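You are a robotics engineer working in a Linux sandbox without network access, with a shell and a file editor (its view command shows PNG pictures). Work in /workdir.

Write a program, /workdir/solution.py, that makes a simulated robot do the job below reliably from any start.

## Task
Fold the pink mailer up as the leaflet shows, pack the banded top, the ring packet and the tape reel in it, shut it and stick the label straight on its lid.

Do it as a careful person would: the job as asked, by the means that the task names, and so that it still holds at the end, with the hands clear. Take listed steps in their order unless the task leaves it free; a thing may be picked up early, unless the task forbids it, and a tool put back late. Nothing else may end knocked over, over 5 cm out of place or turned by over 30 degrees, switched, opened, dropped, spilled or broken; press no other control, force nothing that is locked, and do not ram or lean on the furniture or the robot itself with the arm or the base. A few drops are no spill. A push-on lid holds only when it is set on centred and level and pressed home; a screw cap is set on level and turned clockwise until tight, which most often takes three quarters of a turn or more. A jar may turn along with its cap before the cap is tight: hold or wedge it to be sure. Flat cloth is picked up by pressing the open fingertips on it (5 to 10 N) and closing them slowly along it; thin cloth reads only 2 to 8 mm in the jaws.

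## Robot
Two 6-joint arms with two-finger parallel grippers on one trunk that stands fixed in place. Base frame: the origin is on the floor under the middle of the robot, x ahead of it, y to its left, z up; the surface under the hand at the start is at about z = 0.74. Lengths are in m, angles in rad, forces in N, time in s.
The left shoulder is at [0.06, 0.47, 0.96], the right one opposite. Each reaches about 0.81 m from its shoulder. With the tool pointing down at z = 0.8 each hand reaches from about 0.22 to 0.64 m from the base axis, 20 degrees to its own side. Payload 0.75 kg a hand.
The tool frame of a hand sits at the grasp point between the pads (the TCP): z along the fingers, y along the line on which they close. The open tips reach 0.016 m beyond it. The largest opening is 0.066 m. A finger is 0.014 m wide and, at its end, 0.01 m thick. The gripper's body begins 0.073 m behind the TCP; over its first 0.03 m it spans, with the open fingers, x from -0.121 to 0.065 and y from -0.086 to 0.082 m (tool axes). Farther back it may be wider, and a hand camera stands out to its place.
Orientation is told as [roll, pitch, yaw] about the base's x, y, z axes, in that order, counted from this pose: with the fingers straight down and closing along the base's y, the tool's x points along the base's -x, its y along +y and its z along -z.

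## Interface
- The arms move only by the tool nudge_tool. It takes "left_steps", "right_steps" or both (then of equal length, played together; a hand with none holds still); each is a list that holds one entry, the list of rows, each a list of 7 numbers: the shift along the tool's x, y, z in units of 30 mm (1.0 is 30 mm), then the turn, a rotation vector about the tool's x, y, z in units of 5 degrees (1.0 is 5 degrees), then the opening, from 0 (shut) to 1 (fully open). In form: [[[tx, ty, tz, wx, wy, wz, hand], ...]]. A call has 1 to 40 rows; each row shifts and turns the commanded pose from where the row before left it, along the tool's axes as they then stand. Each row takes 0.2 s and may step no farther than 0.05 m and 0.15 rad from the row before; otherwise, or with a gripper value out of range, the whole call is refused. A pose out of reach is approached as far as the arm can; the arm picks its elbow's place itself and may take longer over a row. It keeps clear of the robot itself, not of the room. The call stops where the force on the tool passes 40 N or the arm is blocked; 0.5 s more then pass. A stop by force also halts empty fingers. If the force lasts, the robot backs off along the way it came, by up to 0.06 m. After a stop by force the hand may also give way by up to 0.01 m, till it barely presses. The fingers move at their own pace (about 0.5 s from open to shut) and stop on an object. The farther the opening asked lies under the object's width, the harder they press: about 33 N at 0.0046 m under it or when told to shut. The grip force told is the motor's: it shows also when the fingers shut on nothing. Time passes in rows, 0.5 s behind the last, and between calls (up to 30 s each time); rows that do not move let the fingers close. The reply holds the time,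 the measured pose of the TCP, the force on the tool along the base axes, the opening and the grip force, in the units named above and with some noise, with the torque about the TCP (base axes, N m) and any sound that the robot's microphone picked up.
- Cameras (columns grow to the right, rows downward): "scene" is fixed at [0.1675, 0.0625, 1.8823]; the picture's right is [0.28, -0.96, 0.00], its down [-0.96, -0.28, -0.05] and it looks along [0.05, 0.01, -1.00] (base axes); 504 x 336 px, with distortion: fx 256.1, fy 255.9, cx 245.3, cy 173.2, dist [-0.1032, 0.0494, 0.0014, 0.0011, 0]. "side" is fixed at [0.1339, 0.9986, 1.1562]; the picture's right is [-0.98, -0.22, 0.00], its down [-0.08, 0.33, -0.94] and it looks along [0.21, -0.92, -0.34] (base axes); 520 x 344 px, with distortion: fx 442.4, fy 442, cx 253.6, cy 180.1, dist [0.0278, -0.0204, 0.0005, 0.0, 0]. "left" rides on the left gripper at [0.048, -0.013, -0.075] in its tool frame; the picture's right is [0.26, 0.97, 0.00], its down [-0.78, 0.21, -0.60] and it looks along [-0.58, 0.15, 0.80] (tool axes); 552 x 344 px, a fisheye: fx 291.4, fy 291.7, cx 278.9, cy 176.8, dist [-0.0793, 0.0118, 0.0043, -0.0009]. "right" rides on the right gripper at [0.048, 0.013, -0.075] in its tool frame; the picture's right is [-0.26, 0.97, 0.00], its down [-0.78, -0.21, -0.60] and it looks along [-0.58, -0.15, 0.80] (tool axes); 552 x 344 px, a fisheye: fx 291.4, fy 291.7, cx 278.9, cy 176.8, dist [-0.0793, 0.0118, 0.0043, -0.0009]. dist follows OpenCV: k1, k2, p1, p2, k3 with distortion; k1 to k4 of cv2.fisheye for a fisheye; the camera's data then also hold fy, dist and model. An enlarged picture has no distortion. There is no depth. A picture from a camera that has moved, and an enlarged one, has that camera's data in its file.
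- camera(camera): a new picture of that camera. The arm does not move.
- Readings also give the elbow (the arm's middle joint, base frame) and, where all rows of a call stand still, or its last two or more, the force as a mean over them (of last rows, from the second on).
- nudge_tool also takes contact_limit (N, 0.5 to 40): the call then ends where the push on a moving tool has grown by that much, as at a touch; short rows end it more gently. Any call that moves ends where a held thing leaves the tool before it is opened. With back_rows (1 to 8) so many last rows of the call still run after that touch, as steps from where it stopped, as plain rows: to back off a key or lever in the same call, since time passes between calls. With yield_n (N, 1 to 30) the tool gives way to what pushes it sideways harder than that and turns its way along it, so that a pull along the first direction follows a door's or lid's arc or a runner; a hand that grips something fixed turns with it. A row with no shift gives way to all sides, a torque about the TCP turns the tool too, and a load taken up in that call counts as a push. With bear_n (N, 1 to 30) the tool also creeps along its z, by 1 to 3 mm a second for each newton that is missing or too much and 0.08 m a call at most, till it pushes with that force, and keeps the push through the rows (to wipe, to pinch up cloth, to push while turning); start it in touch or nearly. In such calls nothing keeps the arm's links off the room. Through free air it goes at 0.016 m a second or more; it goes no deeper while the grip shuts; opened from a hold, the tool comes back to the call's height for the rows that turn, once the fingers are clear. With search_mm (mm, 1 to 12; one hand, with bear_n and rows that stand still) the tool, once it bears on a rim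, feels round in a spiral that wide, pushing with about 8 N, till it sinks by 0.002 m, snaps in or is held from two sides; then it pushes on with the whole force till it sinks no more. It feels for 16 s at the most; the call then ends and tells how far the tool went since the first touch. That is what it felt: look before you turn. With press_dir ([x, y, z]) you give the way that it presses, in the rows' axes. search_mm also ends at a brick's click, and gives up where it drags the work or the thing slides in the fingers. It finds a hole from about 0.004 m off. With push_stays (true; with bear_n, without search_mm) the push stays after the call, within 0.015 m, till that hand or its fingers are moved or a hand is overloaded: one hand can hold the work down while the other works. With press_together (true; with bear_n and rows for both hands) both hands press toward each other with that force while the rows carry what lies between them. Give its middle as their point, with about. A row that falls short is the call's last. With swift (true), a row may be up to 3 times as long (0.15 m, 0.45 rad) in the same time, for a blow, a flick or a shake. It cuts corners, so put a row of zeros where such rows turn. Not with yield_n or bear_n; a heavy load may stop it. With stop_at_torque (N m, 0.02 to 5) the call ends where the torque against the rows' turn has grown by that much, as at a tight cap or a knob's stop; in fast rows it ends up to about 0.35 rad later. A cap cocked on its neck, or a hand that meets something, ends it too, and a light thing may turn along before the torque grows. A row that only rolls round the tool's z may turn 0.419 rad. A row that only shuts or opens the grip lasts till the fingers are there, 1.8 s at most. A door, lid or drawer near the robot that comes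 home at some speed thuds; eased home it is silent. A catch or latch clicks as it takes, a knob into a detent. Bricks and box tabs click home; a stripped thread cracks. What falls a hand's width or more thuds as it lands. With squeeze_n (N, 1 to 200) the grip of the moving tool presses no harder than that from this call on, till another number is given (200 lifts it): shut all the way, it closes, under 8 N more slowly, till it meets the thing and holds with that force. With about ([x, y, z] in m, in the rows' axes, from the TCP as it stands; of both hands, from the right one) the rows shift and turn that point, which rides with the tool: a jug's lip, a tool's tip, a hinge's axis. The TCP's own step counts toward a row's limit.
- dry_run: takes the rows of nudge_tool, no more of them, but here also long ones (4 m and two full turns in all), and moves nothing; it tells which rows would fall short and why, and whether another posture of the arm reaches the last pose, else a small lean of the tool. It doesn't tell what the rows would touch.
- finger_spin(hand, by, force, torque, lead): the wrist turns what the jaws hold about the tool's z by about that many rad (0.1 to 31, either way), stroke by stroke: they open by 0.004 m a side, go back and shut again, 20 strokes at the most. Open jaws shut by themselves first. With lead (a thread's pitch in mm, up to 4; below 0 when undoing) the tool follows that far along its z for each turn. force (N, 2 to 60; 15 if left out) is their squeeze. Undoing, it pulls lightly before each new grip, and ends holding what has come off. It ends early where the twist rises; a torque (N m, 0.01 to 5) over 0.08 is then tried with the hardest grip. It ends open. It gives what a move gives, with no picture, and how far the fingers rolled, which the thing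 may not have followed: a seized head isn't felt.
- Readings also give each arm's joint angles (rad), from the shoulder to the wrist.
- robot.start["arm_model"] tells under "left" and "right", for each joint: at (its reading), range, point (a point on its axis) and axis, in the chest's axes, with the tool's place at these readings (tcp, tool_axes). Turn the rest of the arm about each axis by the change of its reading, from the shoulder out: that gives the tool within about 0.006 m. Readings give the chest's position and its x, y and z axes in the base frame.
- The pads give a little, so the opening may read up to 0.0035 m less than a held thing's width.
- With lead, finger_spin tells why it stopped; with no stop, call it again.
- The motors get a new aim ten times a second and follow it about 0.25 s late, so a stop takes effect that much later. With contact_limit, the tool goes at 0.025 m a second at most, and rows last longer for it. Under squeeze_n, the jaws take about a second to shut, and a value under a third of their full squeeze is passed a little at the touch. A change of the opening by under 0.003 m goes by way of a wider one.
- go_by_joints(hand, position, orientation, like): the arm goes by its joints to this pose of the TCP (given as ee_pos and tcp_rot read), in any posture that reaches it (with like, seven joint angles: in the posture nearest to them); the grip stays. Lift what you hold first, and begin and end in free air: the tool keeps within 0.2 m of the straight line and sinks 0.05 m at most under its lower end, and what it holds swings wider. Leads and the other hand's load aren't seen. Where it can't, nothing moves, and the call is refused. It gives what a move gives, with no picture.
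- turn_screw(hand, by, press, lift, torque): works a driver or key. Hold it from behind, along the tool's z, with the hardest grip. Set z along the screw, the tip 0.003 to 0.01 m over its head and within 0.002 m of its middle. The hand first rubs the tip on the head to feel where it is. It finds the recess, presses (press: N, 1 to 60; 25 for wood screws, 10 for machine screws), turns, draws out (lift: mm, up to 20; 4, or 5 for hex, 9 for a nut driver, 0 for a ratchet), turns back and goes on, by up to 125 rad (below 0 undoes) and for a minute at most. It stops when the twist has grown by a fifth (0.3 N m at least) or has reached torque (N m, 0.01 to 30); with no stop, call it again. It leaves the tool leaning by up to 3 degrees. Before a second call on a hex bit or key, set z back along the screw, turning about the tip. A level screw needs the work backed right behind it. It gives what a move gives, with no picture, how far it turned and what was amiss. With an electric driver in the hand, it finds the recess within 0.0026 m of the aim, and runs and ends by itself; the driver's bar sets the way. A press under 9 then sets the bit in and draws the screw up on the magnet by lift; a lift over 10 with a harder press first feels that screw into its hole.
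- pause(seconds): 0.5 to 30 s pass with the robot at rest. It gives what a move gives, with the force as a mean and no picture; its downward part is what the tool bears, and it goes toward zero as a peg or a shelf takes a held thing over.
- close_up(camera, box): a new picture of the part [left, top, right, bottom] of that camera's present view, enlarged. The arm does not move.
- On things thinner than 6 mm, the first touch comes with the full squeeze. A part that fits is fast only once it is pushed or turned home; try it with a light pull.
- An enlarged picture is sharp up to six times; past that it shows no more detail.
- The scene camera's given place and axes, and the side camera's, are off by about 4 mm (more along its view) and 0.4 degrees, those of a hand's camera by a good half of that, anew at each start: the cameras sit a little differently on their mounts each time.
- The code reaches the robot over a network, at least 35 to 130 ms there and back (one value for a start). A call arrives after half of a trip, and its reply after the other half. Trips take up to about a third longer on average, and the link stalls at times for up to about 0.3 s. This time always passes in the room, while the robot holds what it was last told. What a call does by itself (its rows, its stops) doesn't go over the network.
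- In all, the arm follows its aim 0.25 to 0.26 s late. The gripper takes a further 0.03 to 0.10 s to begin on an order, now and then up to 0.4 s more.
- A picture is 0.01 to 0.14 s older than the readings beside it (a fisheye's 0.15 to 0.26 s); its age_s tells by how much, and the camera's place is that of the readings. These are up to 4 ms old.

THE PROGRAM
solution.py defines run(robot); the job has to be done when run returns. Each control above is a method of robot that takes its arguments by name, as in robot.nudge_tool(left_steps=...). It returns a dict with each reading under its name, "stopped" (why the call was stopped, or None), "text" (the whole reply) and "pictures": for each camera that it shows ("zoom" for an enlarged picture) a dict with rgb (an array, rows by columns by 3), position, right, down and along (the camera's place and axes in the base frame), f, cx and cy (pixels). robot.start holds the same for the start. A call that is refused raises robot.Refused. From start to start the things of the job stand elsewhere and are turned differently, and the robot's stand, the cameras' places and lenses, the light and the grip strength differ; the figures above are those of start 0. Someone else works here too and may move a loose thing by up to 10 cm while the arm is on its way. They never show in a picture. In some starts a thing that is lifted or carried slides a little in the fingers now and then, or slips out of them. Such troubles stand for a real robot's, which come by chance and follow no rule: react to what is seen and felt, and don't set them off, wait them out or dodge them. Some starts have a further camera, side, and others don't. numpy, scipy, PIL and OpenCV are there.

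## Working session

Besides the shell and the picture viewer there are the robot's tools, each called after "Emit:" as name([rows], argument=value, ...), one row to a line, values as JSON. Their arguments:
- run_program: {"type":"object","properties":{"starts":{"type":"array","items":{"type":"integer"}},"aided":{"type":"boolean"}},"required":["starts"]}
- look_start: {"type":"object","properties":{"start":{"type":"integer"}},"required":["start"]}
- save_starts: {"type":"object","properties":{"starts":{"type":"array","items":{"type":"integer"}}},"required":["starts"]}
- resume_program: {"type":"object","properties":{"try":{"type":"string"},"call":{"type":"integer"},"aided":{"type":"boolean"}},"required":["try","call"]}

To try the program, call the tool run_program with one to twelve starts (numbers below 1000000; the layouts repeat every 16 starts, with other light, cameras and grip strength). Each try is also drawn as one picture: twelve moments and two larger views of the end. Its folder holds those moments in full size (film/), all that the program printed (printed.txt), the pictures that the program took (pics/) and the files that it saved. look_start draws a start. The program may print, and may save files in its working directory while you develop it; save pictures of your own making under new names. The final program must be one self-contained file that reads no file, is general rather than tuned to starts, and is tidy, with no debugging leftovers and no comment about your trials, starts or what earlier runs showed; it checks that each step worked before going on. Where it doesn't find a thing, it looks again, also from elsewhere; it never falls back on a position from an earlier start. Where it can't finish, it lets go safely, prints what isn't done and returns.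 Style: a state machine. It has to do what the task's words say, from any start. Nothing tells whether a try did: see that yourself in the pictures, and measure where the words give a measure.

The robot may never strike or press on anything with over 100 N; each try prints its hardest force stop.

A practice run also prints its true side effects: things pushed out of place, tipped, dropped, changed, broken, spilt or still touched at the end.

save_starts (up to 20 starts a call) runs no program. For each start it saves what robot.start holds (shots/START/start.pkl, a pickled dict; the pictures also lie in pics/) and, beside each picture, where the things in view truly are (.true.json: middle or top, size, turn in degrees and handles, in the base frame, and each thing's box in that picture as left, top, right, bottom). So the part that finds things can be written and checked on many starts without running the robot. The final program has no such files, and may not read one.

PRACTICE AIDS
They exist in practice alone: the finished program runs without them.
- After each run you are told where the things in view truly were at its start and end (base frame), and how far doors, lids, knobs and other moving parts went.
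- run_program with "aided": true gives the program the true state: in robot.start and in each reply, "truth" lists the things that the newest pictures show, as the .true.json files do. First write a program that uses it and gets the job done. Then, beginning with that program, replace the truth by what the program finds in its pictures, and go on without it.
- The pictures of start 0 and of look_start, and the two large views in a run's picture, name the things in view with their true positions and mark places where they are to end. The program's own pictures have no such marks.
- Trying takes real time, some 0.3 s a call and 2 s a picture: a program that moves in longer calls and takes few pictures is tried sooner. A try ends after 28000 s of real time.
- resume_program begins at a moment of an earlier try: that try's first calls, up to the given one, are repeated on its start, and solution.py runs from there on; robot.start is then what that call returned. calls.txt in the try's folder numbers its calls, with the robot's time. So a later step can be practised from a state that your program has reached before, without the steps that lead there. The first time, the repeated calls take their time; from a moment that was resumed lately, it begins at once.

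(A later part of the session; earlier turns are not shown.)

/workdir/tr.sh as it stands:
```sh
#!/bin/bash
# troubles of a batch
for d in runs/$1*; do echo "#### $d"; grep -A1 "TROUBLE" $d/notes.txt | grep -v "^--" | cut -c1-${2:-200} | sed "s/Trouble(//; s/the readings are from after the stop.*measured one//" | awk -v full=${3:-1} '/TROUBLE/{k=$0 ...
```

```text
truly, parts that move: pink mailer front wall turns from 90 (shut) to 0 (open) degrees: -0 at the start, -0 to 140.5 on the way, 90.7 at the end; pink mailer left front ear turns from 90 (shut) to 0 (open) degrees: -0 at the start, -8.1 to 159.5 on the way, 89.4 at the end; pink mailer left outer wall turns from 90 (shut) to 0 (open) degrees: -0 at the start, -1.5 to 90.4 on the way, 89.6 at the end; pink mailer left inner wall turns from 90 (shut) to 0 (open) degrees: 0 at the start, 0 to 109.8 on the way, 84.6 at the end; pink mailer back wall turns from 90 (shut) to 0 (open) degrees: -0 at the start, -0.7 to 92.8 on the way, 91 at the end; pink mailer right front ear turns from 90 (shut) to 0 (open) degrees: -0 at the start, -8.1 to 158 on the way, 89.9 at the end; pink mailer right outer wall turns from 90 (shut) to 0 (open) degrees: -0 at the start, -0.5 to 90.3 on the way, 89.7 at the end; pink mailer left wall top turns from 90 (shut) to 0 (open) degrees: 0 at the start, -0.6 to 94.9 on the way, 94.8 at the end
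Stopped: the mailer does not look as it should. Not done: shut the lid; stick the label on.

start 78: the program ran to its end; ended at 845 s after 400 calls; force stops 0; side effects: none; picture: runs/102_start78/film.png
truly, at the start (base frame, m): pink mailer middle [0.318, 0.046, 0.741], turned -69.0 degrees; banded top middle [0.425, 0.42, 0.757], turned -86.0 degrees; pink mailer inside top [0.322, 0.048, 0.743], turned -69.0 degrees; ring packet middle [0.468, 0.588, 0.748], turned 168.0 degrees; tape reel middle [0.261, 0.298, 0.75], turned -71.0 degrees; label middle [0.325, -0.275, 0.815], turned -90.0 degrees; pink mailer front wall middle [0.239, 0.016, 0.741], turned to -0.0 degrees (shut 90.0, open 0.0); pink mailer right front ear middle [0.275, -0.078, 0.741], turned to -0.0 degrees (shut 90.0, open 0.0); pink mailer right outer wall middle [0.36, -0.066, 0.741], turned to -0.0 degrees (shut 90.0, open 0.0); pink mailer left front ear middle [0.204, 0.112, 0.741], turned to -0.0 degrees (shut 90.0, open 0.0); pink mailer back wall middle [0.398, 0.076, 0.741], turned to -0.0 degrees (shut 90.0, open 0.0); pink mailer left outer wall middle [0.276, 0.159, 0.742], turned to 0.0 degrees (shut 90.0, open 0.0); pink mailer right wall top middle [0.374, -0.103, 0.741], turned to 0.0 degrees (shut 90.0, open 0.0); pink mailer right back ear middle [0.433, -0.019, 0.741], turned to 0.0 degrees (shut 90.0, open 0.0); pink mailer left back ear middle [0.361, 0.171, 0.741], turned to 0.0 degrees (shut 90.0, open 0.0); pink mailer left wall top middle [0.262, 0.196, 0.742], turned to -0.0 degrees (shut 90.0, open 0.0)
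truly, at the end (base frame, m): pink mailer middle [0.35, 0.107, 0.741], turned -89.0 degrees; banded top middle [0.425, 0.42, 0.757], turned -86.0 degrees; pink mailer inside top [0.354, 0.107, 0.743], turned -89.0 degrees; ring packet middle [0.468, 0.588, 0.748], turned 168.0 degrees; tape reel middle [0.292, 0.393, 0.757], turned -71.0 degrees; label middle [0.325, -0.275, 0.815], turned -90.0 degrees; pink mailer left lid wing middle [0.407, 0.207, 0.86], turned to 0.9 degrees (shut 90.0, open 0.0); small green board middle [0.355, 0.42, 0.744], turned -90.0 degrees; label feeder middle [0.365, -0.275, 0.777], turned -90.0 degrees; pink mailer left wall top middle [0.348, 0.188, 0.814], turned to 94.4 degrees (shut 90.0, open 0.0); pink mailer tuck flap middle [0.418, 0.109, 0.941], turned to -0.0 degrees (shut 90.0, open 0.0); pink mailer left outer wall middle [0.348, 0.191, 0.778], turned to 89.6 degrees (shut 90.0, open 0.0); pink mailer left front ear middle [0.321, 0.187, 0.776], turned to 89.6 degrees (shut 90.0, open 0.0); pink mailer left inner wall middle [0.348, 0.184, 0.778], turned to 85.0 degrees (shut 90.0, open 0.0); pink mailer left back ear middle [0.379, 0.188, 0.778], turned to 89.4 degrees (shut 90.0, open 0.0); skirt on a hanger middle [0.548, -0.675, 1.092], turned -178.0 degrees
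truly, parts that move: pink mailer front wall turns from 90 (shut) to 0 (open) degrees: -0 at the start, -0 to 138.5 on the way, 90.7 at the end; pink mailer right front ear turns from 90 (shut) to 0 (open) degrees: -0 at the start, -4.9 to 156.2 on the way, 89.5 at the end; pink mailer right outer wall turns from 90 (shut) to 0 (open) degrees: -0 at the start, -2.1 to 90 on the way, 89.9 at the end; pink mailer left front ear turns from 90 (shut) to 0 (open) degrees: -0 at the start, -4.9 to 158.7 on the way, 89.6 at the end; pink mailer back wall turns from 90 (shut) to 0 (open) degrees: -0 at the start, -0.7 to 92.8 on the way, 84.6 at the end; pink mailer left outer wall turns from 90 (shut) to 0 (open) degrees: 0 at the start, -1.2 to 90.4 on the way, 89.6 at the end; pink mailer right wall top turns from 90 (shut) to 0 (open) degrees: 0 at the start, -0.8 to 94.8 on the way, 69.5 at the end; pink mailer right back ear turns from 90 (shut) to 0 (open) degrees: 0 at the start, -19.3 to 152.5 on the way, 89.5 at the end
Stopped: a hand cannot follow its path. Not done: fold the mailer up; pack the banded top; pack the ring packet; pack the tape reel; shut the lid; stick the label on.

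start 79: the program ran to its end; ended at 1288 s after 614 calls; force stops 1, the hardest at 42 N; side effects: none; picture: runs/102_start79/film.png
truly, at the start (base frame, m): pink mailer middle [0.36, 0.106, 0.741], turned -61.0 degrees; banded top middle [0.475, 0.413, 0.757], turned -85.0 degrees; pink mailer inside top [0.364, 0.108, 0.743], turned -61.0 degrees; ring packet middle [0.473, 0.567, 0.748], turned -56.0 degrees; tape reel middle [0.33, 0.386, 0.757], turned -89.0 degrees; label middle [0.375, -0.275, 0.815], turned -90.0 degrees; pink mailer front wall middle [0.286, 0.064, 0.741], turned to 0.0 degrees (shut 90.0, open 0.0); pink mailer right front ear middle [0.336, -0.024, 0.741], turned to -0.0 degrees (shut 90.0, open 0.0); small green board middle [0.405, 0.412, 0.744], turned -89.0 degrees; pink mailer right outer wall middle [0.418, 0.001, 0.741], turned to -0.0 degrees (shut 90.0, open 0.0); pink mailer left front ear middle [0.237, 0.154, 0.741], turned to -0.0 degrees (shut 90.0, open 0.0); pink mailer right wall top middle [0.438, -0.034, 0.741], turned to 0.0 degrees (shut 90.0, open 0.0); pink mailer left inner wall middle [0.264, 0.28, 0.741], turned to 0.0 degrees (shut 90.0, open 0.0); pink mailer right inner wall middle [0.456, -0.068, 0.741], turned to 0.0 degrees (shut 90.0, open 0.0); pink mailer left lid wing middle [0.459, 0.274, 0.741], turned to 0.0 degrees (shut 90.0, open 0.0); pink mailer left back ear middle [0.384, 0.235, 0.741], turned to 0.0 degrees (shut 90.0, open 0.0)
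truly, at the end (base frame, m): pink mailer middle [0.352, 0.029, 0.741], turned -94.0 degrees; banded top middle [0.358, 0.03, 0.751], turned -93.0 degrees; pink mailer inside top [0.356, 0.029, 0.743], turned -94.0 degrees; tape reel middle [0.358, 0.029, 0.784], turned -138.0 degrees; label middle [0.364, 0.006, 0.815], turned -94.0 degrees; small green board middle [0.405, 0.412, 0.744], turned -89.0 degrees; label feeder middle [0.415, -0.274, 0.777], turned -91.0 degrees; pink mailer left wall top middle [0.357, 0.109, 0.815], turned to 89.4 degrees (shut 90.0, open 0.0); skirt on a hanger middle [0.598, -0.675, 1.092], turned -178.0 degrees; pink mailer left front ear middle [0.327, 0.111, 0.778], turned to 89.4 degrees (shut 90.0, open 0.0); pink mailer left outer wall middle [0.358, 0.112, 0.778], turned to 89.6 degrees (shut 90.0, open 0.0); pink mailer left inner wall middle [0.357, 0.105, 0.779], turned to 90.0 degrees (shut 90.0, open 0.0); pink mailer left lid wing middle [0.368, 0.097, 0.787], turned to 96.4 degrees (shut 90.0, open 0.0); pink mailer left back ear middle [0.389, 0.107, 0.779], turned to 89.4 degrees (shut 90.0, open 0.0); pink mailer right wall top middle [0.347, -0.051, 0.814], turned to 92.2 degrees (shut 90.0, open 0.0)
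truly, parts that move: pink mailer front wall turns from 90 (shut) to 0 (open) degrees: 0 at the start, 0 to 137 on the way, 84.5 at the end; pink mailer right front ear turns from 90 (shut) to 0 (open) degrees: -0 at the start, -3 to 158.9 on the way, 89.4 at the end; pink mailer right outer wall turns from 90 (shut) to 0 (open) degrees: -0 at the start, -1.3 to 90.3 on the way, 89.6 at the end; pink mailer left front ear turns from 90 (shut) to 0 (open) degrees: -0 at the start, -3 to 159.4 on the way, 89.4 at the end; pink mailer right wall top turns from 90 (shut) to 0 (open) degrees: 0 at the start, -2.6 to 94.2 on the way, 92.2 at the end; pink mailer left inner wall turns from 90 (shut) to 0 (open) degrees: 0 at the start, 0 to 110.3 on the way, 90 at the end; pink mailer right inner wall turns from 90 (shut) to 0 (open) degrees: 0 at the start, -0.1 to 110.7 on the way, 87.3 at the end; pink mailer left lid wing turns from 90 (shut) to 0 (open) degrees: 0 at the start, -12.4 to 165.1 on the way, 96.4 at the end

start 80: the program ran to its end; ended at 766 s after 383 calls; force stops 0; side effects: none; picture: runs/102_start80/film.png
truly, at the start (base frame, m): pink mailer middle [0.26, 0.005, 0.741], turned -114.0 degrees; banded top middle [0.398, 0.374, 0.757], turned -94.0 degrees; pink mailer inside top [0.264, 0.003, 0.743], turned -114.0 degrees; ring packet middle [0.309, 0.486, 0.748], turned 176.0 degrees; tape reel middle [0.251, 0.37, 0.757], turned -98.0 degrees; label middle [0.276, -0.337, 0.815], turned -91.0 degrees; small green board middle [0.329, 0.384, 0.744], turned -98.0 degrees; pink mailer back wall middle [0.339, -0.03, 0.741], turned to -0.0 degrees (shut 90.0, open 0.0); pink mailer right back ear middle [0.296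, -0.122, 0.741], turned to 0.0 degrees (shut 90.0, open 0.0); pink mailer right outer wall middle [0.211, -0.105, 0.741], turned to -0.0 degrees (shut 90.0, open 0.0); pink mailer left back ear middle [0.379, 0.063, 0.741], turned to 0.0 degrees (shut 90.0, open 0.0); pink mailer front wall middle [0.183, 0.04, 0.741], turned to -0.0 degrees (shut 90.0, open 0.0); pink mailer lid middle [0.415, -0.064, 0.741], turned to -0.0 degrees (shut 90.0, open 0.0); pink mailer left outer wall middle [0.309, 0.115, 0.741], turned to -0.0 degrees (shut 90.0, open 0.0); pink mailer right front ear middle [0.142, -0.053, 0.741], turned to -0.0 degrees (shut 90.0, open 0.0); pink mailer right wall top middle [0.195, -0.141, 0.741], turned to 0.0 degrees (shut 90.0, open 0.0)
truly, at the end (base frame, m): pink mailer middle [0.368, 0.032, 0.741], turned -91.0 degrees; banded top middle [0.373, 0.034, 0.751], turned -90.0 degrees; pink mailer inside top [0.372, 0.032, 0.743], turned -91.0 degrees; ring packet middle [0.373, 0.033, 0.768], turned -2.0 degrees; tape reel middle [0.251, 0.37, 0.757], turned -98.0 degrees; label middle [0.276, -0.337, 0.815], turned -91.0 degrees; label feeder middle [0.316, -0.338, 0.777], turned -91.0 degrees; small green board middle [0.329, 0.384, 0.744], turned -98.0 degrees; skirt on a hanger middle [0.498, -0.725, 1.092], turned -178.0 degrees; pink mailer left lid wing middle [0.43, 0.129, 0.86], turned to 0.6 degrees (shut 90.0, open 0.0); pink mailer left wall top middle [0.37, 0.112, 0.814], turned to 94.5 degrees (shut 90.0, open 0.0); pink mailer left outer wall middle [0.37, 0.115, 0.778], turned to 89.7 degrees (shut 90.0, open 0.0); pink mailer right lid wing middle [0.427, -0.068, 0.86], turned to -0.4 degrees (shut 90.0, open 0.0); pink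 mailer left inner wall middle [0.37, 0.108, 0.778], turned to 85.0 degrees (shut 90.0, open 0.0); pink mailer left back ear middle [0.401, 0.111, 0.778], turned to 89.4 degrees (shut 90.0, open 0.0); pink mailer tuck flap middle [0.437, 0.031, 0.941], turned to -0.0 degrees (shut 90.0, open 0.0)
truly, parts that move: pink mailer back wall turns from 90 (shut) to 0 (open) degrees: -0 at the start, -0.6 to 92.8 on the way, 84.5 at the end; pink mailer right back ear turns from 90 (shut) to 0 (open) degrees: 0 at the start, -14.5 to 149.7 on the way, 89.4 at the end; pink mailer right outer wall turns from 90 (shut) to 0 (open) degrees: -0 at the start, -1 to 90 on the way, 89.7 at the end; pink mailer left back ear turns from 90 (shut) to 0 (open) degrees: 0 at the start, -14.5 to 149.7 on the way, 89.4 at the end; pink mailer front wall turns from 90 (shut) to 0 (open) degrees: -0 at the start, -0 to 140.4 on the way, 90.8 at the end; pink mailer lid turns from 90 (shut) to 0 (open) degrees: -0 at the start, -0.3 to 9.3 on the way, -0.3 at the end; pink mailer left outer wall turns from 90 (shut) to 0 (open) degrees: -0 at the start, -1.5 to 90.4 on the way, 89.7 at the end; pink mailer right front ear turns from 90 (shut) to 0 (open) degrees: -0 at the start, -7.8 to 157.1 on the way, 89.5 at the end
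Stopped: the fingers did not get round the tape reel. Not done: pack the tape reel; shut the lid; stick the label on.

start 81: the program ran to its end; ended at 1170 s after 539 calls; force stops 0; side effects: none; picture: runs/102_start81/film.png
truly, at the start (base frame, m): pink mailer middle [0.307, 0.043, 0.741], turned -75.0 degrees; banded top middle [0.451, 0.558, 0.748], turned 163.0 degrees; pink mailer inside top [0.311, 0.044, 0.743], turned -75.0 degrees; ring packet middle [0.35, 0.44, 0.757], turned -98.0 degrees; tape reel middle [0.263, 0.293, 0.75], turned 0.0 degrees; label middle [0.329, -0.308, 0.815], turned -92.0 degrees; small green board middle [0.355, 0.42, 0.744], turned -90.0 degrees; pink mailer front wall middle [0.225, 0.021, 0.741], turned to -0.0 degrees (shut 90.0, open 0.0); pink mailer right front ear middle [0.251, -0.076, 0.741], turned to -0.0 degrees (shut 90.0, open 0.0); pink mailer right outer wall middle [0.337, -0.073, 0.741], turned to -0.0 degrees (shut 90.0, open 0.0); pink mailer right wall top middle [0.347, -0.112, 0.741], turned to 0.0 degrees (shut 90.0, open 0.0); pink mailer back wall middle [0.39, 0.065, 0.741], turned to -0.0 degrees (shut 90.0, open 0.0); pink mailer right back ear middle [0.414, -0.034, 0.741], turned to 0.0 degrees (shut 90.0, open 0.0); pink mailer left inner wall middle [0.257, 0.235, 0.741], turned to -0.0 degrees (shut 90.0, open 0.0); pink mailer left front ear middle [0.2, 0.12, 0.741], turned to -0.0 degrees (shut 90.0, open 0.0); pink mailer right inner wall middle [0.357, -0.149, 0.741], turned to 0.0 degrees (shut 90.0, open 0.0)
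truly, at the end (base frame, m): pink mailer middle [0.302, 0.035, 0.741], turned -106.0 degrees; tape reel middle [0.309, 0.033, 0.784], turned 165.0 degrees; label middle [0.309, 0.006, 0.819], turned -105.0 degrees; label feeder middle [0.369, -0.309, 0.777], turned -92.0 degrees; small green board middle [0.355, 0.42, 0.744], turned -90.0 degrees; skirt on a hanger middle [0.548, -0.675, 1.092], turned -178.0 degrees; pink mailer left wall top middle [0.324, 0.112, 0.815], turned to 84.4 degrees (shut 90.0, open 0.0); pink mailer left front ear middle [0.294, 0.12, 0.778], turned to 89.4 degrees (shut 90.0, open 0.0); pink mailer left outer wall middle [0.324, 0.115, 0.778], turned to 89.6 degrees (shut 90.0, open 0.0); pink mailer left lid wing middle [0.33, 0.102, 0.791], turned to 89.1 degrees (shut 90.0, open 0.0); pink mailer left inner wall middle [0.323, 0.108, 0.78], turned to 95.0 degrees (shut 90.0, open 0.0); pink mailer left back ear middle [0.354, 0.103, 0.779], turned to 89.4 degrees (shut 90.0, open 0.0); blouse on a hanger middle [0.544, -0.753, 1.118], turned 178.0 degrees; pink mailer right wall top middle [0.28, -0.043, 0.814], turned to 92.6 degrees (shut 90.0, open 0.0); pink mailer lid middle [0.311, 0.032, 0.818], turned to 91.7 degrees (shut 90.0, open 0.0)
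truly, parts that move: pink mailer front wall turns from 90 (shut) to 0 (open) degrees: -0 at the start, -0 to 140.2 on the way, 84.6 at the end; pink mailer right front ear turns from 90 (shut) to 0 (open) degrees: -0 at the start, -7.4 to 160.7 on the way, 89.4 at the end; pink mailer right outer wall turns from 90 (shut) to 0 (open) degrees: -0 at the start, -0.6 to 90.1 on the way, 89.6 at the end; pink mailer right wall top turns from 90 (shut) to 0 (open) degrees: 0 at the start, -0.3 to 94.8 on the way, 92.6 at the end; pink mailer back wall turns from 90 (shut) to 0 (open) degrees: -0 at the start, -0.6 to 126.2 on the way, 83.7 at the end; pink mailer right back ear turns from 90 (shut) to 0 (open) degrees: 0 at the start, -16.6 to 151.2 on the way, 89.4 at the end; pink mailer left inner wall turns from 90 (shut) to 0 (open) degrees: -0 at the start, -0 to 110.5 on the way, 95 at the end; pink mailer left front ear turns from 90 (shut) to 0 (open) degrees: -0 at the start, -7.4 to 157.6 on the way, 89.4 at the end

start 82: the program ran to its end; ended at 627 s after 275 calls; force stops 0; side effects: none; picture: runs/102_start82/film.png
truly, at the start (base frame, m): pink mailer middle [0.247, -0.004, 0.741], turned -64.0 degrees; banded top middle [0.423, 0.333, 0.757], turned -91.0 degrees; pink mailer inside top [0.251, -0.002, 0.743], turned -64.0 degrees; ring packet middle [0.35, 0.359, 0.757], turned -103.0 degrees; tape reel middle [0.276, 0.321, 0.757], turned -95.0 degrees; label middle [0.274, -0.375, 0.815], turned -90.0 degrees; pink mailer right back ear middle [0.367, -0.059, 0.741], turned to 0.0 degrees (shut 90.0, open 0.0); pink mailer right outer wall middle [0.299, -0.112, 0.741], turned to -0.0 degrees (shut 90.0, open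 0.0); pink mailer right wall top middle [0.316, -0.148, 0.741], turned to 0.0 degrees (shut 90.0, open 0.0); small green board middle [0.353, 0.339, 0.744], turned -95.0 degrees; pink mailer back wall middle [0.324, 0.033, 0.741], turned to -0.0 degrees (shut 90.0, open 0.0); pink mailer right inner wall middle [0.333, -0.183, 0.741], turned to 0.0 degrees (shut 90.0, open 0.0); pink mailer right lid wing middle [0.441, -0.02, 0.741], turned to 0.0 degrees (shut 90.0, open 0.0); pink mailer right front ear middle [0.215, -0.132, 0.741], turned to -0.0 degrees (shut 90.0, open 0.0); pink mailer lid middle [0.4, 0.07, 0.741], turned to -0.0 degrees (shut 90.0, open 0.0); pink mailer front wall middle [0.17, -0.041, 0.741], turned to -0.0 degrees (shut 90.0, open 0.0)
truly, at the end (base frame, m): pink mailer middle [0.486, 0.003, 0.742], turned -57.0 degrees; banded top middle [0.423, 0.333, 0.757], turned -91.0 degrees; pink mailer inside top [0.49, 0.005, 0.743], turned -57.0 degrees; ring packet middle [0.35, 0.359, 0.757], turned -103.0 degrees; tape reel middle [0.276, 0.321, 0.757], turned -95.0 degrees; label middle [0.274, -0.375, 0.815], turned -90.0 degrees; label feeder middle [0.315, -0.375, 0.777], turned -90.0 degrees; small green board middle [0.353, 0.339, 0.744], turned -95.0 degrees; pink mailer left inner wall middle [0.378, 0.167, 0.752], turned to 16.1 degrees (shut 90.0, open 0.0); pink mailer left lid wing middle [0.49, 0.123, 0.859], turned to 0.9 degrees (shut 90.0, open 0.0); skirt on a hanger middle [0.498, -0.775, 1.092], turned -178.0 degrees; pink mailer left wall top middle [0.398, 0.136, 0.742], turned to 0.7 degrees (shut 90.0, open 0.0); pink mailer left back ear middle [0.477, 0.118, 0.776], turned to -1.3 degrees (shut 90.0, open 0.0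)
truly, parts that move: pink mailer right back ear turns from 90 (shut) to 0 (open) degrees: 0 at the start, -15 to 0.1 on the way, -1.4 at the end; pink mailer right outer wall turns from 90 (shut) to 0 (open) degrees: -0 at the start, -0.6 to 0.5 on the way, 0 at the end; pink mailer right wall top turns from 90 (shut) to 0 (open) degrees: 0 at the start, 0 to 1.1 on the way, 0.6 at the end; pink mailer back wall turns from 90 (shut) to 0 (open) degrees: -0 at the start, -0.6 to 127.3 on the way, 79.9 at the end; pink mailer right inner wall turns from 90 (shut) to 0 (open) degrees: 0 at the start, -0.1 to 0.2 on the way, 0 at the end; pink mailer right lid wing turns from 90 (shut) to 0 (open) degrees: 0 at the start, -10.4 to 29.1 on the way, -0.4 at the end; pink mailer right front ear turns from 90 (shut) to 0 (open) degrees: -0 at the start, -0 to 0.7 on the way, 0.4 at the end; pink mailer lid turns from 90 (shut) to 0 (open) degrees: -0 at the start, -0.5 to 10.3 on the way, 0.3 at the end
Stopped: the right hand cannot reach a pose it needs. Not done: fold the mailer up; pack the banded top; pack the ring packet; pack the tape reel; shut the lid; stick the label on.

start 83: the program ran to its end; ended at 1154 s after 565 calls; force stops 0; side effects: none; picture: runs/102_start83/film.png
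truly, at the start (base frame, m): pink mailer middle [0.327, -0.014, 0.741], turned -125.0 degrees; banded top middle [0.421, 0.354, 0.757], turned -90.0 degrees; pink mailer inside top [0.33, -0.016, 0.743], turned -125.0 degrees; ring packet middle [0.439, 0.49, 0.748], turned -4.0 degrees; tape reel middle [0.275, 0.341, 0.757], turned -94.0 degrees; label middle [0.324, -0.325, 0.815], turned -90.0 degrees; pink mailer right outer wall middle [0.258, -0.112, 0.741], turned to -0.0 degrees (shut 90.0, open 0.0); pink mailer front wall middle [0.257, 0.035, 0.741], turned to -0.0 degrees (shut 90.0, open 0.0); pink mailer right front ear middle [0.2, -0.048, 0.741], turned to -0.0 degrees (shut 90.0, open 0.0); small green board middle [0.352, 0.36, 0.744], turned -94.0 degrees; pink mailer right wall top middle [0.235, -0.144, 0.741], turned to 0.0 degrees (shut 90.0, open 0.0); pink mailer back wall middle [0.397, -0.063, 0.741], turned to -0.0 degrees (shut 90.0, open 0.0); pink mailer right back ear middle [0.337, -0.145, 0.741], turned to 0.0 degrees (shut 90.0, open 0.0); pink mailer right inner wall middle [0.212, -0.176, 0.741], turned to 0.0 degrees (shut 90.0, open 0.0); pink mailer left front ear middle [0.317, 0.118, 0.741], turned to -0.0 degrees (shut 90.0, open 0.0); pink mailer left outer wall middle [0.396, 0.084, 0.741], turned to -0.0 degrees (shut 90.0, open 0.0)
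truly, at the end (base frame, m): pink mailer middle [0.327, 0.069, 0.741], turned -106.0 degrees; tape reel middle [0.335, 0.066, 0.784], turned -138.0 degrees; label middle [0.324, -0.325, 0.815], turned -90.0 degrees; label feeder middle [0.365, -0.325, 0.777], turned -90.0 degrees; small green board middle [0.352, 0.36, 0.744], turned -94.0 degrees; pink mailer left wall top middle [0.349, 0.146, 0.814], turned to 93.6 degrees (shut 90.0, open 0.0); pink mailer left lid wing middle [0.342, 0.14, 0.82], turned to 88.8 degrees (shut 90.0, open 0.0); pink mailer left outer wall middle [0.35, 0.149, 0.778], turned to 89.7 degrees (shut 90.0, open 0.0); pink mailer tuck flap middle [0.27, 0.085, 0.858], turned to 56.6 degrees (shut 90.0, open 0.0); skirt on a hanger middle [0.548, -0.725, 1.092], turned -178.0 degrees; pink mailer lid middle [0.336, 0.066, 0.842], turned to 53.2 degrees (shut 90.0, open 0.0); pink mailer front wall middle [0.281, 0.082, 0.778], turned to 91.0 degrees (shut 90.0, open 0.0)
truly, parts that move: pink mailer right outer wall turns from 90 (shut) to 0 (open) degrees: -0 at the start, -2.2 to 90.2 on the way, 89.7 at the end; pink mailer front wall turns from 90 (shut) to 0 (open) degrees: -0 at the start, -0 to 139.9 on the way, 91 at the end; pink mailer right front ear turns from 90 (shut) to 0 (open) degrees: -0 at the start, -6.7 to 159.3 on the way, 89.5 at the end; pink mailer right wall top turns from 90 (shut) to 0 (open) degrees: 0 at the start, -1.7 to 94.8 on the way, 93.9 at the end; pink mailer back wall turns from 90 (shut) to 0 (open) degrees: -0 at the start, -0.7 to 92.8 on the way, 91.1 at the end; pink mailer right back ear turns from 90 (shut) to 0 (open) degrees: 0 at the start, -13.1 to 148.8 on the way, 89.4 at the end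; pink mailer right inner wall turns from 90 (shut) to 0 (open) degrees: 0 at the start, -0.1 to 110.7 on the way, 85.5 at the end; pink mailer left front ear turns from 90 (shut) to 0 (open) degrees: -0 at the start, -6.7 to 159.6 on the way, 89.6 at the end
Stopped: the lid has sprung open. Not done: shut the lid; stick the label on.
```

```bash
cd /workdir; cp -r src old102; ./tr.sh 102 170
```

```text
#### runs/102_start72
  [427] TROUBLE 'the mailer does not look as it should') look:156<press_home:245
       | B91 LW92 Lid-4 RBE89 RFE89 RI93 RW92 RO90 RT87 Tk106 | box(-387,-120,189) y89.8 t13
  [433] TROUBLE 'the mailer does not look as it should') look:156<shut:230
       | B91 LW92 Lid-4 RBE89 RFE89 RI93 RW92 RO90 RT87 Tk106 | box(-387,-121,189) y89.8 t13
[438] again; [443] again; [448] again;   [419] MOVED banded top [0.36, 0.027, 0.751] 418 [0.343, 0.027, 0.751] -88.0 0
  [419] MOVED ring packet [0.353, 0.024, 0.768] 418 [0.336, 0.024, 0.768] 2.0 0
  [419] MOVED tape reel [0.348, 0.028, 0.784] 418 [0.333, 0.027, 0.784] -131.0 0
  [421] MOVED banded top [0.334, 0.029, 0.751] 420 [0.29, 0.177, 0.81] -85.0 17
  [421] MOVED ring packet [0.327, 0.026, 0.768] 420 [0.288, 0.176, 0.828] 3.0 17
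  [421] MOVED tape reel [0.324, 0.03, 0.784] 420 [0.304, 0.185, 0.839] -127.0 17
  [423] MOVED banded top [0.289, 0.178, 0.81] 422 [0.237, 0.425, 0.942] 2.0 14
  [423] MOVED ring packet [0.287, 0.177, 0.827] 422 [0.243, 0.418, 0.957] 91.0 14
  [423] MOVED tape reel [0.304, 0.185, 0.839] 422 [0.241, 0.429, 0.975] -42.0 14
END undone: ['shut the lid', 'stick the label on'] t932 B91 LW92 Lid-4 RBE89 RFE89 RI93 RW92 RO90 RT87 Tk105 | box(-387,-121,188) y89.8 t13
    label-lid (63,-801,-234) yaw -88.0 tilt 0 [0.814, 0.816]
#### runs/102_start73
END undone: [] t1070 LBE89 LFE89 LI87 LW91 LO90 LT93 RT94 | box(1,-8,1) y-0.9 t0
    label-lid (22,1,2) yaw 1.0 tilt 2 [0.816, 0.82]
#### runs/102_start74
  [450] TROUBLE 'stopped in row 4 (right hand): the force on the tool passed its limit at 40 N (the readings are from after the stop); the commanded pose is now t
      R(374,-115,77) e(0,0,0) F(-1,2,-3) w0 | F89 LO90 LT94 RBE89 RFE89 RI85 RW89 RO90 RT94 | box(-2,4,1) y-0.2 t0
  [466] TROUBLE 'the label was not found') search_label:690<stick_label:259
       | LBE89 LFE90 LI85 LW91 LO90 LT94 RBE89 RFE89 RI85 RW89 RO90 RT94 | box(-2,4,1) y-0.3 t0
[477] again; [488] again;   [456] MOVED label [0.274, -0.328, 0.822] 455 [0.271, -0.407, 0.857] -94.0 35
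  [457] MOVED label [0.271, -0.407, 0.857] 456 [0.271, -0.407, 0.907] -94.0 35
  [458] MOVED label [0.271, -0.407, 0.907] 457 [0.34, -0.429, 1.001] -161.0 89
  [460] MOVED label [0.34, -0.429, 1.001] 459 [0.183, -0.656, 1.027] 119.0 91
  [463] MOVED label [0.183, -0.656, 1.027] 462 [0.341, -0.508, 0.995] -4.0 89
  [465] MOVED label [0.341, -0.508, 0.995] 464 [0.34, -0.31, 0.995] -2.0 89
  [469] MOVED label [0.34, -0.31, 0.995] 468 [0.345, -0.427, 1.005] 179.0 90
  [471] MOVED label [0.345, -0.426, 1.005] 470 [0.184, -0.658, 1.027] 120.0 90
  [474] MOVED label [0.184, -0.658, 1.027] 473 [0.344, -0.507, 0.994] -5.0 88
  [476] MOVED label [0.344, -0.508, 0.994] 475 [0.343, -0.31, 0.995] -1.0 89
  [480] MOVED label [0.343, -0.31, 0.995] 479 [0.348, -0.427, 1.006] 171.0 90
  [482] MOVED label [0.348, -0.427, 1.006] 481 [0.186, -0.661, 1.027] 119.0 90
  [485] MOVED label [0.186, -0.66, 1.027] 484 [0.347, -0.508, 0.994] -3.0 89
  [487] MOVED label [0.347, -0.508, 0.994] 486 [0.346, -0.31, 0.994] -2.0 89
  [491] MOVED label [0.346, -0.31, 0.994] 490 [0.352, -0.427, 1.007] -169.0 90
END undone: ['stick the label on'] t966 LBE89 LFE90 LI85 LW91 LO90 LT94 RT94 | box(-2,4,1) y-0.2 t0
    label-lid (462,-7,194) yaw -73.0 tilt 89 [0.975, 1.038]
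#### runs/102_start75
  [334] TROUBLE 'the tape reel has been moved') pick:536<lay_in:564<pack:195
      L(-265,-9,39) e(1,0,-1) F(0,0,2) w63 | B84 F91 LBE89 LFE90 LI85 LO90 LT94 | box(-1,-4,1) y-0.2 t0
[350] again; [365] again; [380] again; END undone: ['pack the tape reel', 'shut the lid', 'stick the label on'] t756 LBE89 LFE90 LI85 LO90 LT94 | box(-1,-4,1) y-0.2 t0
    label-lid (386,-87,-46) yaw 0.0 tilt 0 [0.814, 0.816]
#### runs/102_start76
  [135] TROUBLE 'the mailer did not slide along') drag:227<fold_back:112
      L(-158,86,3) e(-2,-1,-3) F(3,4,3) w66 | B25 LI19 | box(-2,3,2) y0.3 t0
  [477] TROUBLE 'the tuck flap does not pass the front wall') tuck_in:658<shut:237
      L(48,-1,103) e(3,8,6) F(1,2,8) w49 R(54,64,34) e(-1,2,4) F(-2,4,-4) w0 | B91 F90 LW91 Lid25 RBE89 RFE89 RI85 RW91 RO90 RT94 Tk137 | box(-2,-6,1) y-1.1 t0
  [490] TROUBLE 'the mailer does not look as it should') look:156<shut:230
       | B91 LW91 Lid4 RBE89 RFE89 RI86 RW91 RO90 RT94 Tk113 | box(-370,-126,197) y90.9 t13
[495] again; [500] again;   [481] MOVED banded top [0.36, 0.025, 0.751] 480 [0.347, 0.065, 0.822] -90.0 4
  [481] MOVED ring packet [0.361, 0.024, 0.768] 480 [0.347, 0.064, 0.838] 0.0 4
  [481] MOVED tape reel [0.359, 0.023, 0.784] 480 [0.344, 0.063, 0.854] -109.0 4
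  [482] MOVED banded top [0.347, 0.065, 0.822] 481 [0.349, 0.061, 0.872] -90.0 4
  [482] MOVED ring packet [0.347, 0.064, 0.838] 481 [0.349, 0.06, 0.889] 0.0 4
  [482] MOVED tape reel [0.344, 0.063, 0.854] 481 [0.346, 0.06, 0.905] -109.0 4
  [483] MOVED banded top [0.349, 0.061, 0.872] 482 [0.231, 0.405, 0.954] 0.0 19
  [483] MOVED ring packet [0.349, 0.06, 0.889] 482 [0.238, 0.407, 0.969] 92.0 19
  [483] MOVED tape reel [0.346, 0.06, 0.905] 482 [0.255, 0.41, 0.98] -19.0 19
  [484] MOVED tape reel [0.255, 0.41, 0.98] 483 [0.288, 0.419, 0.952] -8.0 16
END undone: ['shut the lid', 'stick the label on'] t1008 B91 LW91 Lid4 RBE89 RFE89 RI86 RW91 RO90 RT94 Tk113 | box(-370,-125,196) y90.9 t12
    label-lid (10,-776,-235) yaw -90.0 tilt 0 [0.814, 0.816]
#### runs/102_start77
  [412] TROUBLE 'the mailer does not look as it should') look:156<press_home:245
       | B91 LW92 Lid6 RBE89 RFE90 RI97 RW86 RO90 RT82 Tk114 | box(-390,-53,157) y93.1 t30
  [418] TROUBLE 'the mailer does not look as it should') look:156<shut:230
       | B91 LW92 Lid6 RBE89 RFE90 RI97 RW86 RO90 RT82 Tk114 | box(-390,-54,157) y93.1 t30
[423] again; [428] again; [433] again;   [405] MOVED banded top [0.365, 0.025, 0.751] 404 [0.342, 0.03, 0.751] -97.0 0
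  [405] MOVED ring packet [0.367, 0.022, 0.768] 404 [0.344, 0.027, 0.768] 173.0 0
  [405] MOVED tape reel [0.365, 0.024, 0.784] 404 [0.342, 0.029, 0.784] -114.0 0
  [406] MOVED banded top [0.342, 0.03, 0.751] 405 [0.32, 0.138, 0.798] -81.0 29
  [406] MOVED ring packet [0.344, 0.027, 0.768] 405 [0.322, 0.15, 0.81] -173.0 29
  [406] MOVED tape reel [0.342, 0.029, 0.784] 405 [0.32, 0.19, 0.788] -83.0 29
  [408] MOVED banded top [0.319, 0.133, 0.798] 407 [0.322, 0.423, 0.91] 1.0 31
  [408] MOVED ring packet [0.321, 0.145, 0.81] 407 [0.311, 0.423, 0.923] -86.0 31
  [408] MOVED tape reel [0.318, 0.184, 0.786] 407 [0.271, 0.427, 0.901] -1.0 31
END undone: ['shut the lid', 'stick the label on'] t885 B91 LW92 Lid6 RBE89 RFE90 RI97 RW86 RO90 RT82 Tk114 | box(-391,-54,157) y93.1 t30
    label-lid (-8,-876,-188) yaw -91.0 tilt 0 [0.814, 0.816]
#### runs/102_start78
  [326] TROUBLE 'the tab of the right side wall did not click') roll_side:168
      L(-73,-16,78) e(-1,-1,-2) F(-1,-1,21) w48 R(79,-18,133) e(-1,-2,3) F(-2,1,-3) w32 | F91 LBE90 LFE90 LI85 LO90 LT94 RBE90 RFE90 RI109 RO90 RT70 | box(4,-3,2) y-1.0 t
  [346] TROUBLE 'a hand cannot follow its path') roll_flap:459<roll_side:167
      L(-76,-17,78) e(-1,-2,-2) F(0,-3,18) w47 R(144,-13,181) e(0,0,0) F(-1,1,3) w66 | B84 F91 LBE89 LFE90 LI85 LO90 LT94 | box(2,-2,2) y-0.6 t0
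[368] again; [388] again; END undone: ['fold the mailer up', 'pack the banded top', 'pack the ring packet', 'pack the tape reel', 'shut the lid', 'stick the label on'] t844 LBE89 LFE90 LI85 LO90 L
    label-lid (382,-92,-46) yaw -1.0 tilt 0 [0.814, 0.816]
#### runs/102_start79
  [149] TROUBLE 'the front wall does not stand') fold_front:125
      L(-142,0,6) e(1,1,0) F(-4,-5,20) w66 | B78 F27 LI19 | box(1,0,2) y-0.5 t0
  [493] TROUBLE 'the left wing of the lid is not folded') fold_wing:225
      R(183,-1,241) e(-1,1,1) F(4,-3,-1) w66 | F91 RBE89 RFE90 RI85 RW93 RO90 RT94 Tk53 | box(2,1,1) y0.5 t0
  [529] TROUBLE 'stopped in row 5 (right hand): the force on the tool passed its limit at 42 N (the readings are from after the stop); the commanded pose is now t
      R(131,84,73) e(0,0,0) F(-7,9,-5) w2 | B84 LBE89 LFE90 LI89 LW97 LO90 LT91 RBE89 RFE90 RI85 RW93 RO90 RT94 Tk53 | box(1,1,1) y0.5 t0
  [553] MOVED banded top [0.367, 0.035, 0.751] 552 [0.355, 0.039, 0.751] -93.0 0
  [553] MOVED ring packet [0.366, 0.031, 0.768] 552 [0.353, 0.035, 0.768] 176.0 0
  [553] MOVED tape reel [0.366, 0.033, 0.784] 552 [0.354, 0.036, 0.784] -139.0 0
END undone: [] t1287 LBE89 LFE89 LI90 LW96 LO90 LT89 RT92 | box(1,1,1) y0.2 t0
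    label-lid (22,4,2) yaw 0.0 tilt 1 [0.814, 0.816]
#### runs/102_start80
  [329] TROUBLE 'the fingers did not get round the tape reel') pick:538<lay_in:564<pack:195
      L(-334,-121,35) e(0,0,23) F(1,2,4) w63 | F91 LBE89 LFE90 LI85 LO90 LT94 | box(-5,5,1) y0.2 t0
[345] again; [360] again; [375] again; END undone: ['pack the tape reel', 'shut the lid', 'stick the label on'] t766 LBE89 LFE90 LI85 LO90 LT94 | box(-4,5,1) y0.2 t0
    label-lid (371,-147,-46) yaw 0.0 tilt 0 [0.814, 0.816]
#### runs/102_start81
  [460] TROUBLE 'the lid has sprung open') press_home:247
      L(-182,4,243) e(0,0,-1) F(-1,-1,0) w66 | B91 F87 LBE89 LFE90 LI93 LW88 LO90 LT86 Lid29 Tk71 | box(4,3,1) y-0.0 t0
  [453] MOVED banded top [0.355, 0.03, 0.751] 452 [0.343, 0.035, 0.751] 88.0 0
  [453] MOVED ring packet [0.35, 0.026, 0.768] 452 [0.339, 0.032, 0.768] 178.0 0
  [453] MOVED tape reel [0.349, 0.027, 0.784] 452 [0.338, 0.033, 0.784] 178.0 0
  [531] MOVED banded top [0.329, 0.036, 0.751] 530 [0.314, 0.034, 0.751] 75.0 0
  [531] MOVED ring packet [0.324, 0.033, 0.768] 530 [0.309, 0.032, 0.768] 165.0 0
  [531] MOVED tape reel [0.324, 0.034, 0.784] 530 [0.309, 0.033, 0.784] 165.0 0
  [531] MOVED label [0.327, 0.008, 0.819] 530 [0.309, 0.006, 0.819] -105.0 5
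END undone: [] t1168 LBE89 LFE89 LI95 LW89 LO90 LT84 | box(4,0,1) y-1.3 t0
    label-lid (26,5,1) yaw 1.0 tilt 5 [0.816, 0.823]
#### runs/102_start82
  [203] TROUBLE 'the front wall does not stand') fold_front:125
      L(-144,-2,1) e(-2,-1,-5) F(-5,-2,16) w65 | B79 F27 LI16 | box(1,-4,2) y0.1 t0
[243] again;   [255] TROUBLE Refusal('the right hand cannot reach a pose it needs') pin:177<drag:216<fold_front:121
      L(-144,-1,2) e(-1,0,-4) F(-6,-2,15) w66 | B80 F27 LI16 | box(0,-4,2) y0.4 t0
[267] again; END undone: ['fold the mailer up', 'pack the banded top', 'pack the ring packet', 'pack the tape reel', 'shut the lid', 'stick the label on'] t626 LI16 | box(1,-5,2) y-0.
    label-lid (201,-454,-45) yaw -33.0 tilt 0 [0.814, 0.816]
#### runs/102_start83
  [417] TROUBLE 'the tuck flap does not pass the front wall') tuck_in:658<shut:237
      L(48,-7,104) e(3,1,7) F(2,1,10) w50 R(54,63,33) e(-1,0,2) F(-3,4,-3) w0 | B91 F91 Lid44 RBE89 RFE90 RI85 RW91 RO90 RT95 Tk123 | box(3,-6,1) y0.4 t0
[443] again;   [475] TROUBLE 'the lid has sprung open') press_home:247
      L(-183,-4,239) e(0,1,0) F(-2,-4,0) w66 | F89 LBE89 LFE90 LI86 LW89 LO90 LT94 Lid49 Tk57 | box(1,-6,1) y-0.3 t0
[502] again; [529] again; [557] again;   [422] MOVED ring packet [0.36, 0.028, 0.768] 421 [0.36, 0.041, 0.768] 178.0 0
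  [422] MOVED tape reel [0.359, 0.029, 0.784] 421 [0.358, 0.041, 0.784] -126.0 0
END undone: ['shut the lid', 'stick the label on'] t1154 LBE89 LFE90 LI86 LW89 LO90 LT94 Tk57 | box(0,-6,1) y-1.4 t0
    label-lid (379,96,-27) yaw 16.0 tilt 0 [0.814, 0.816]
```

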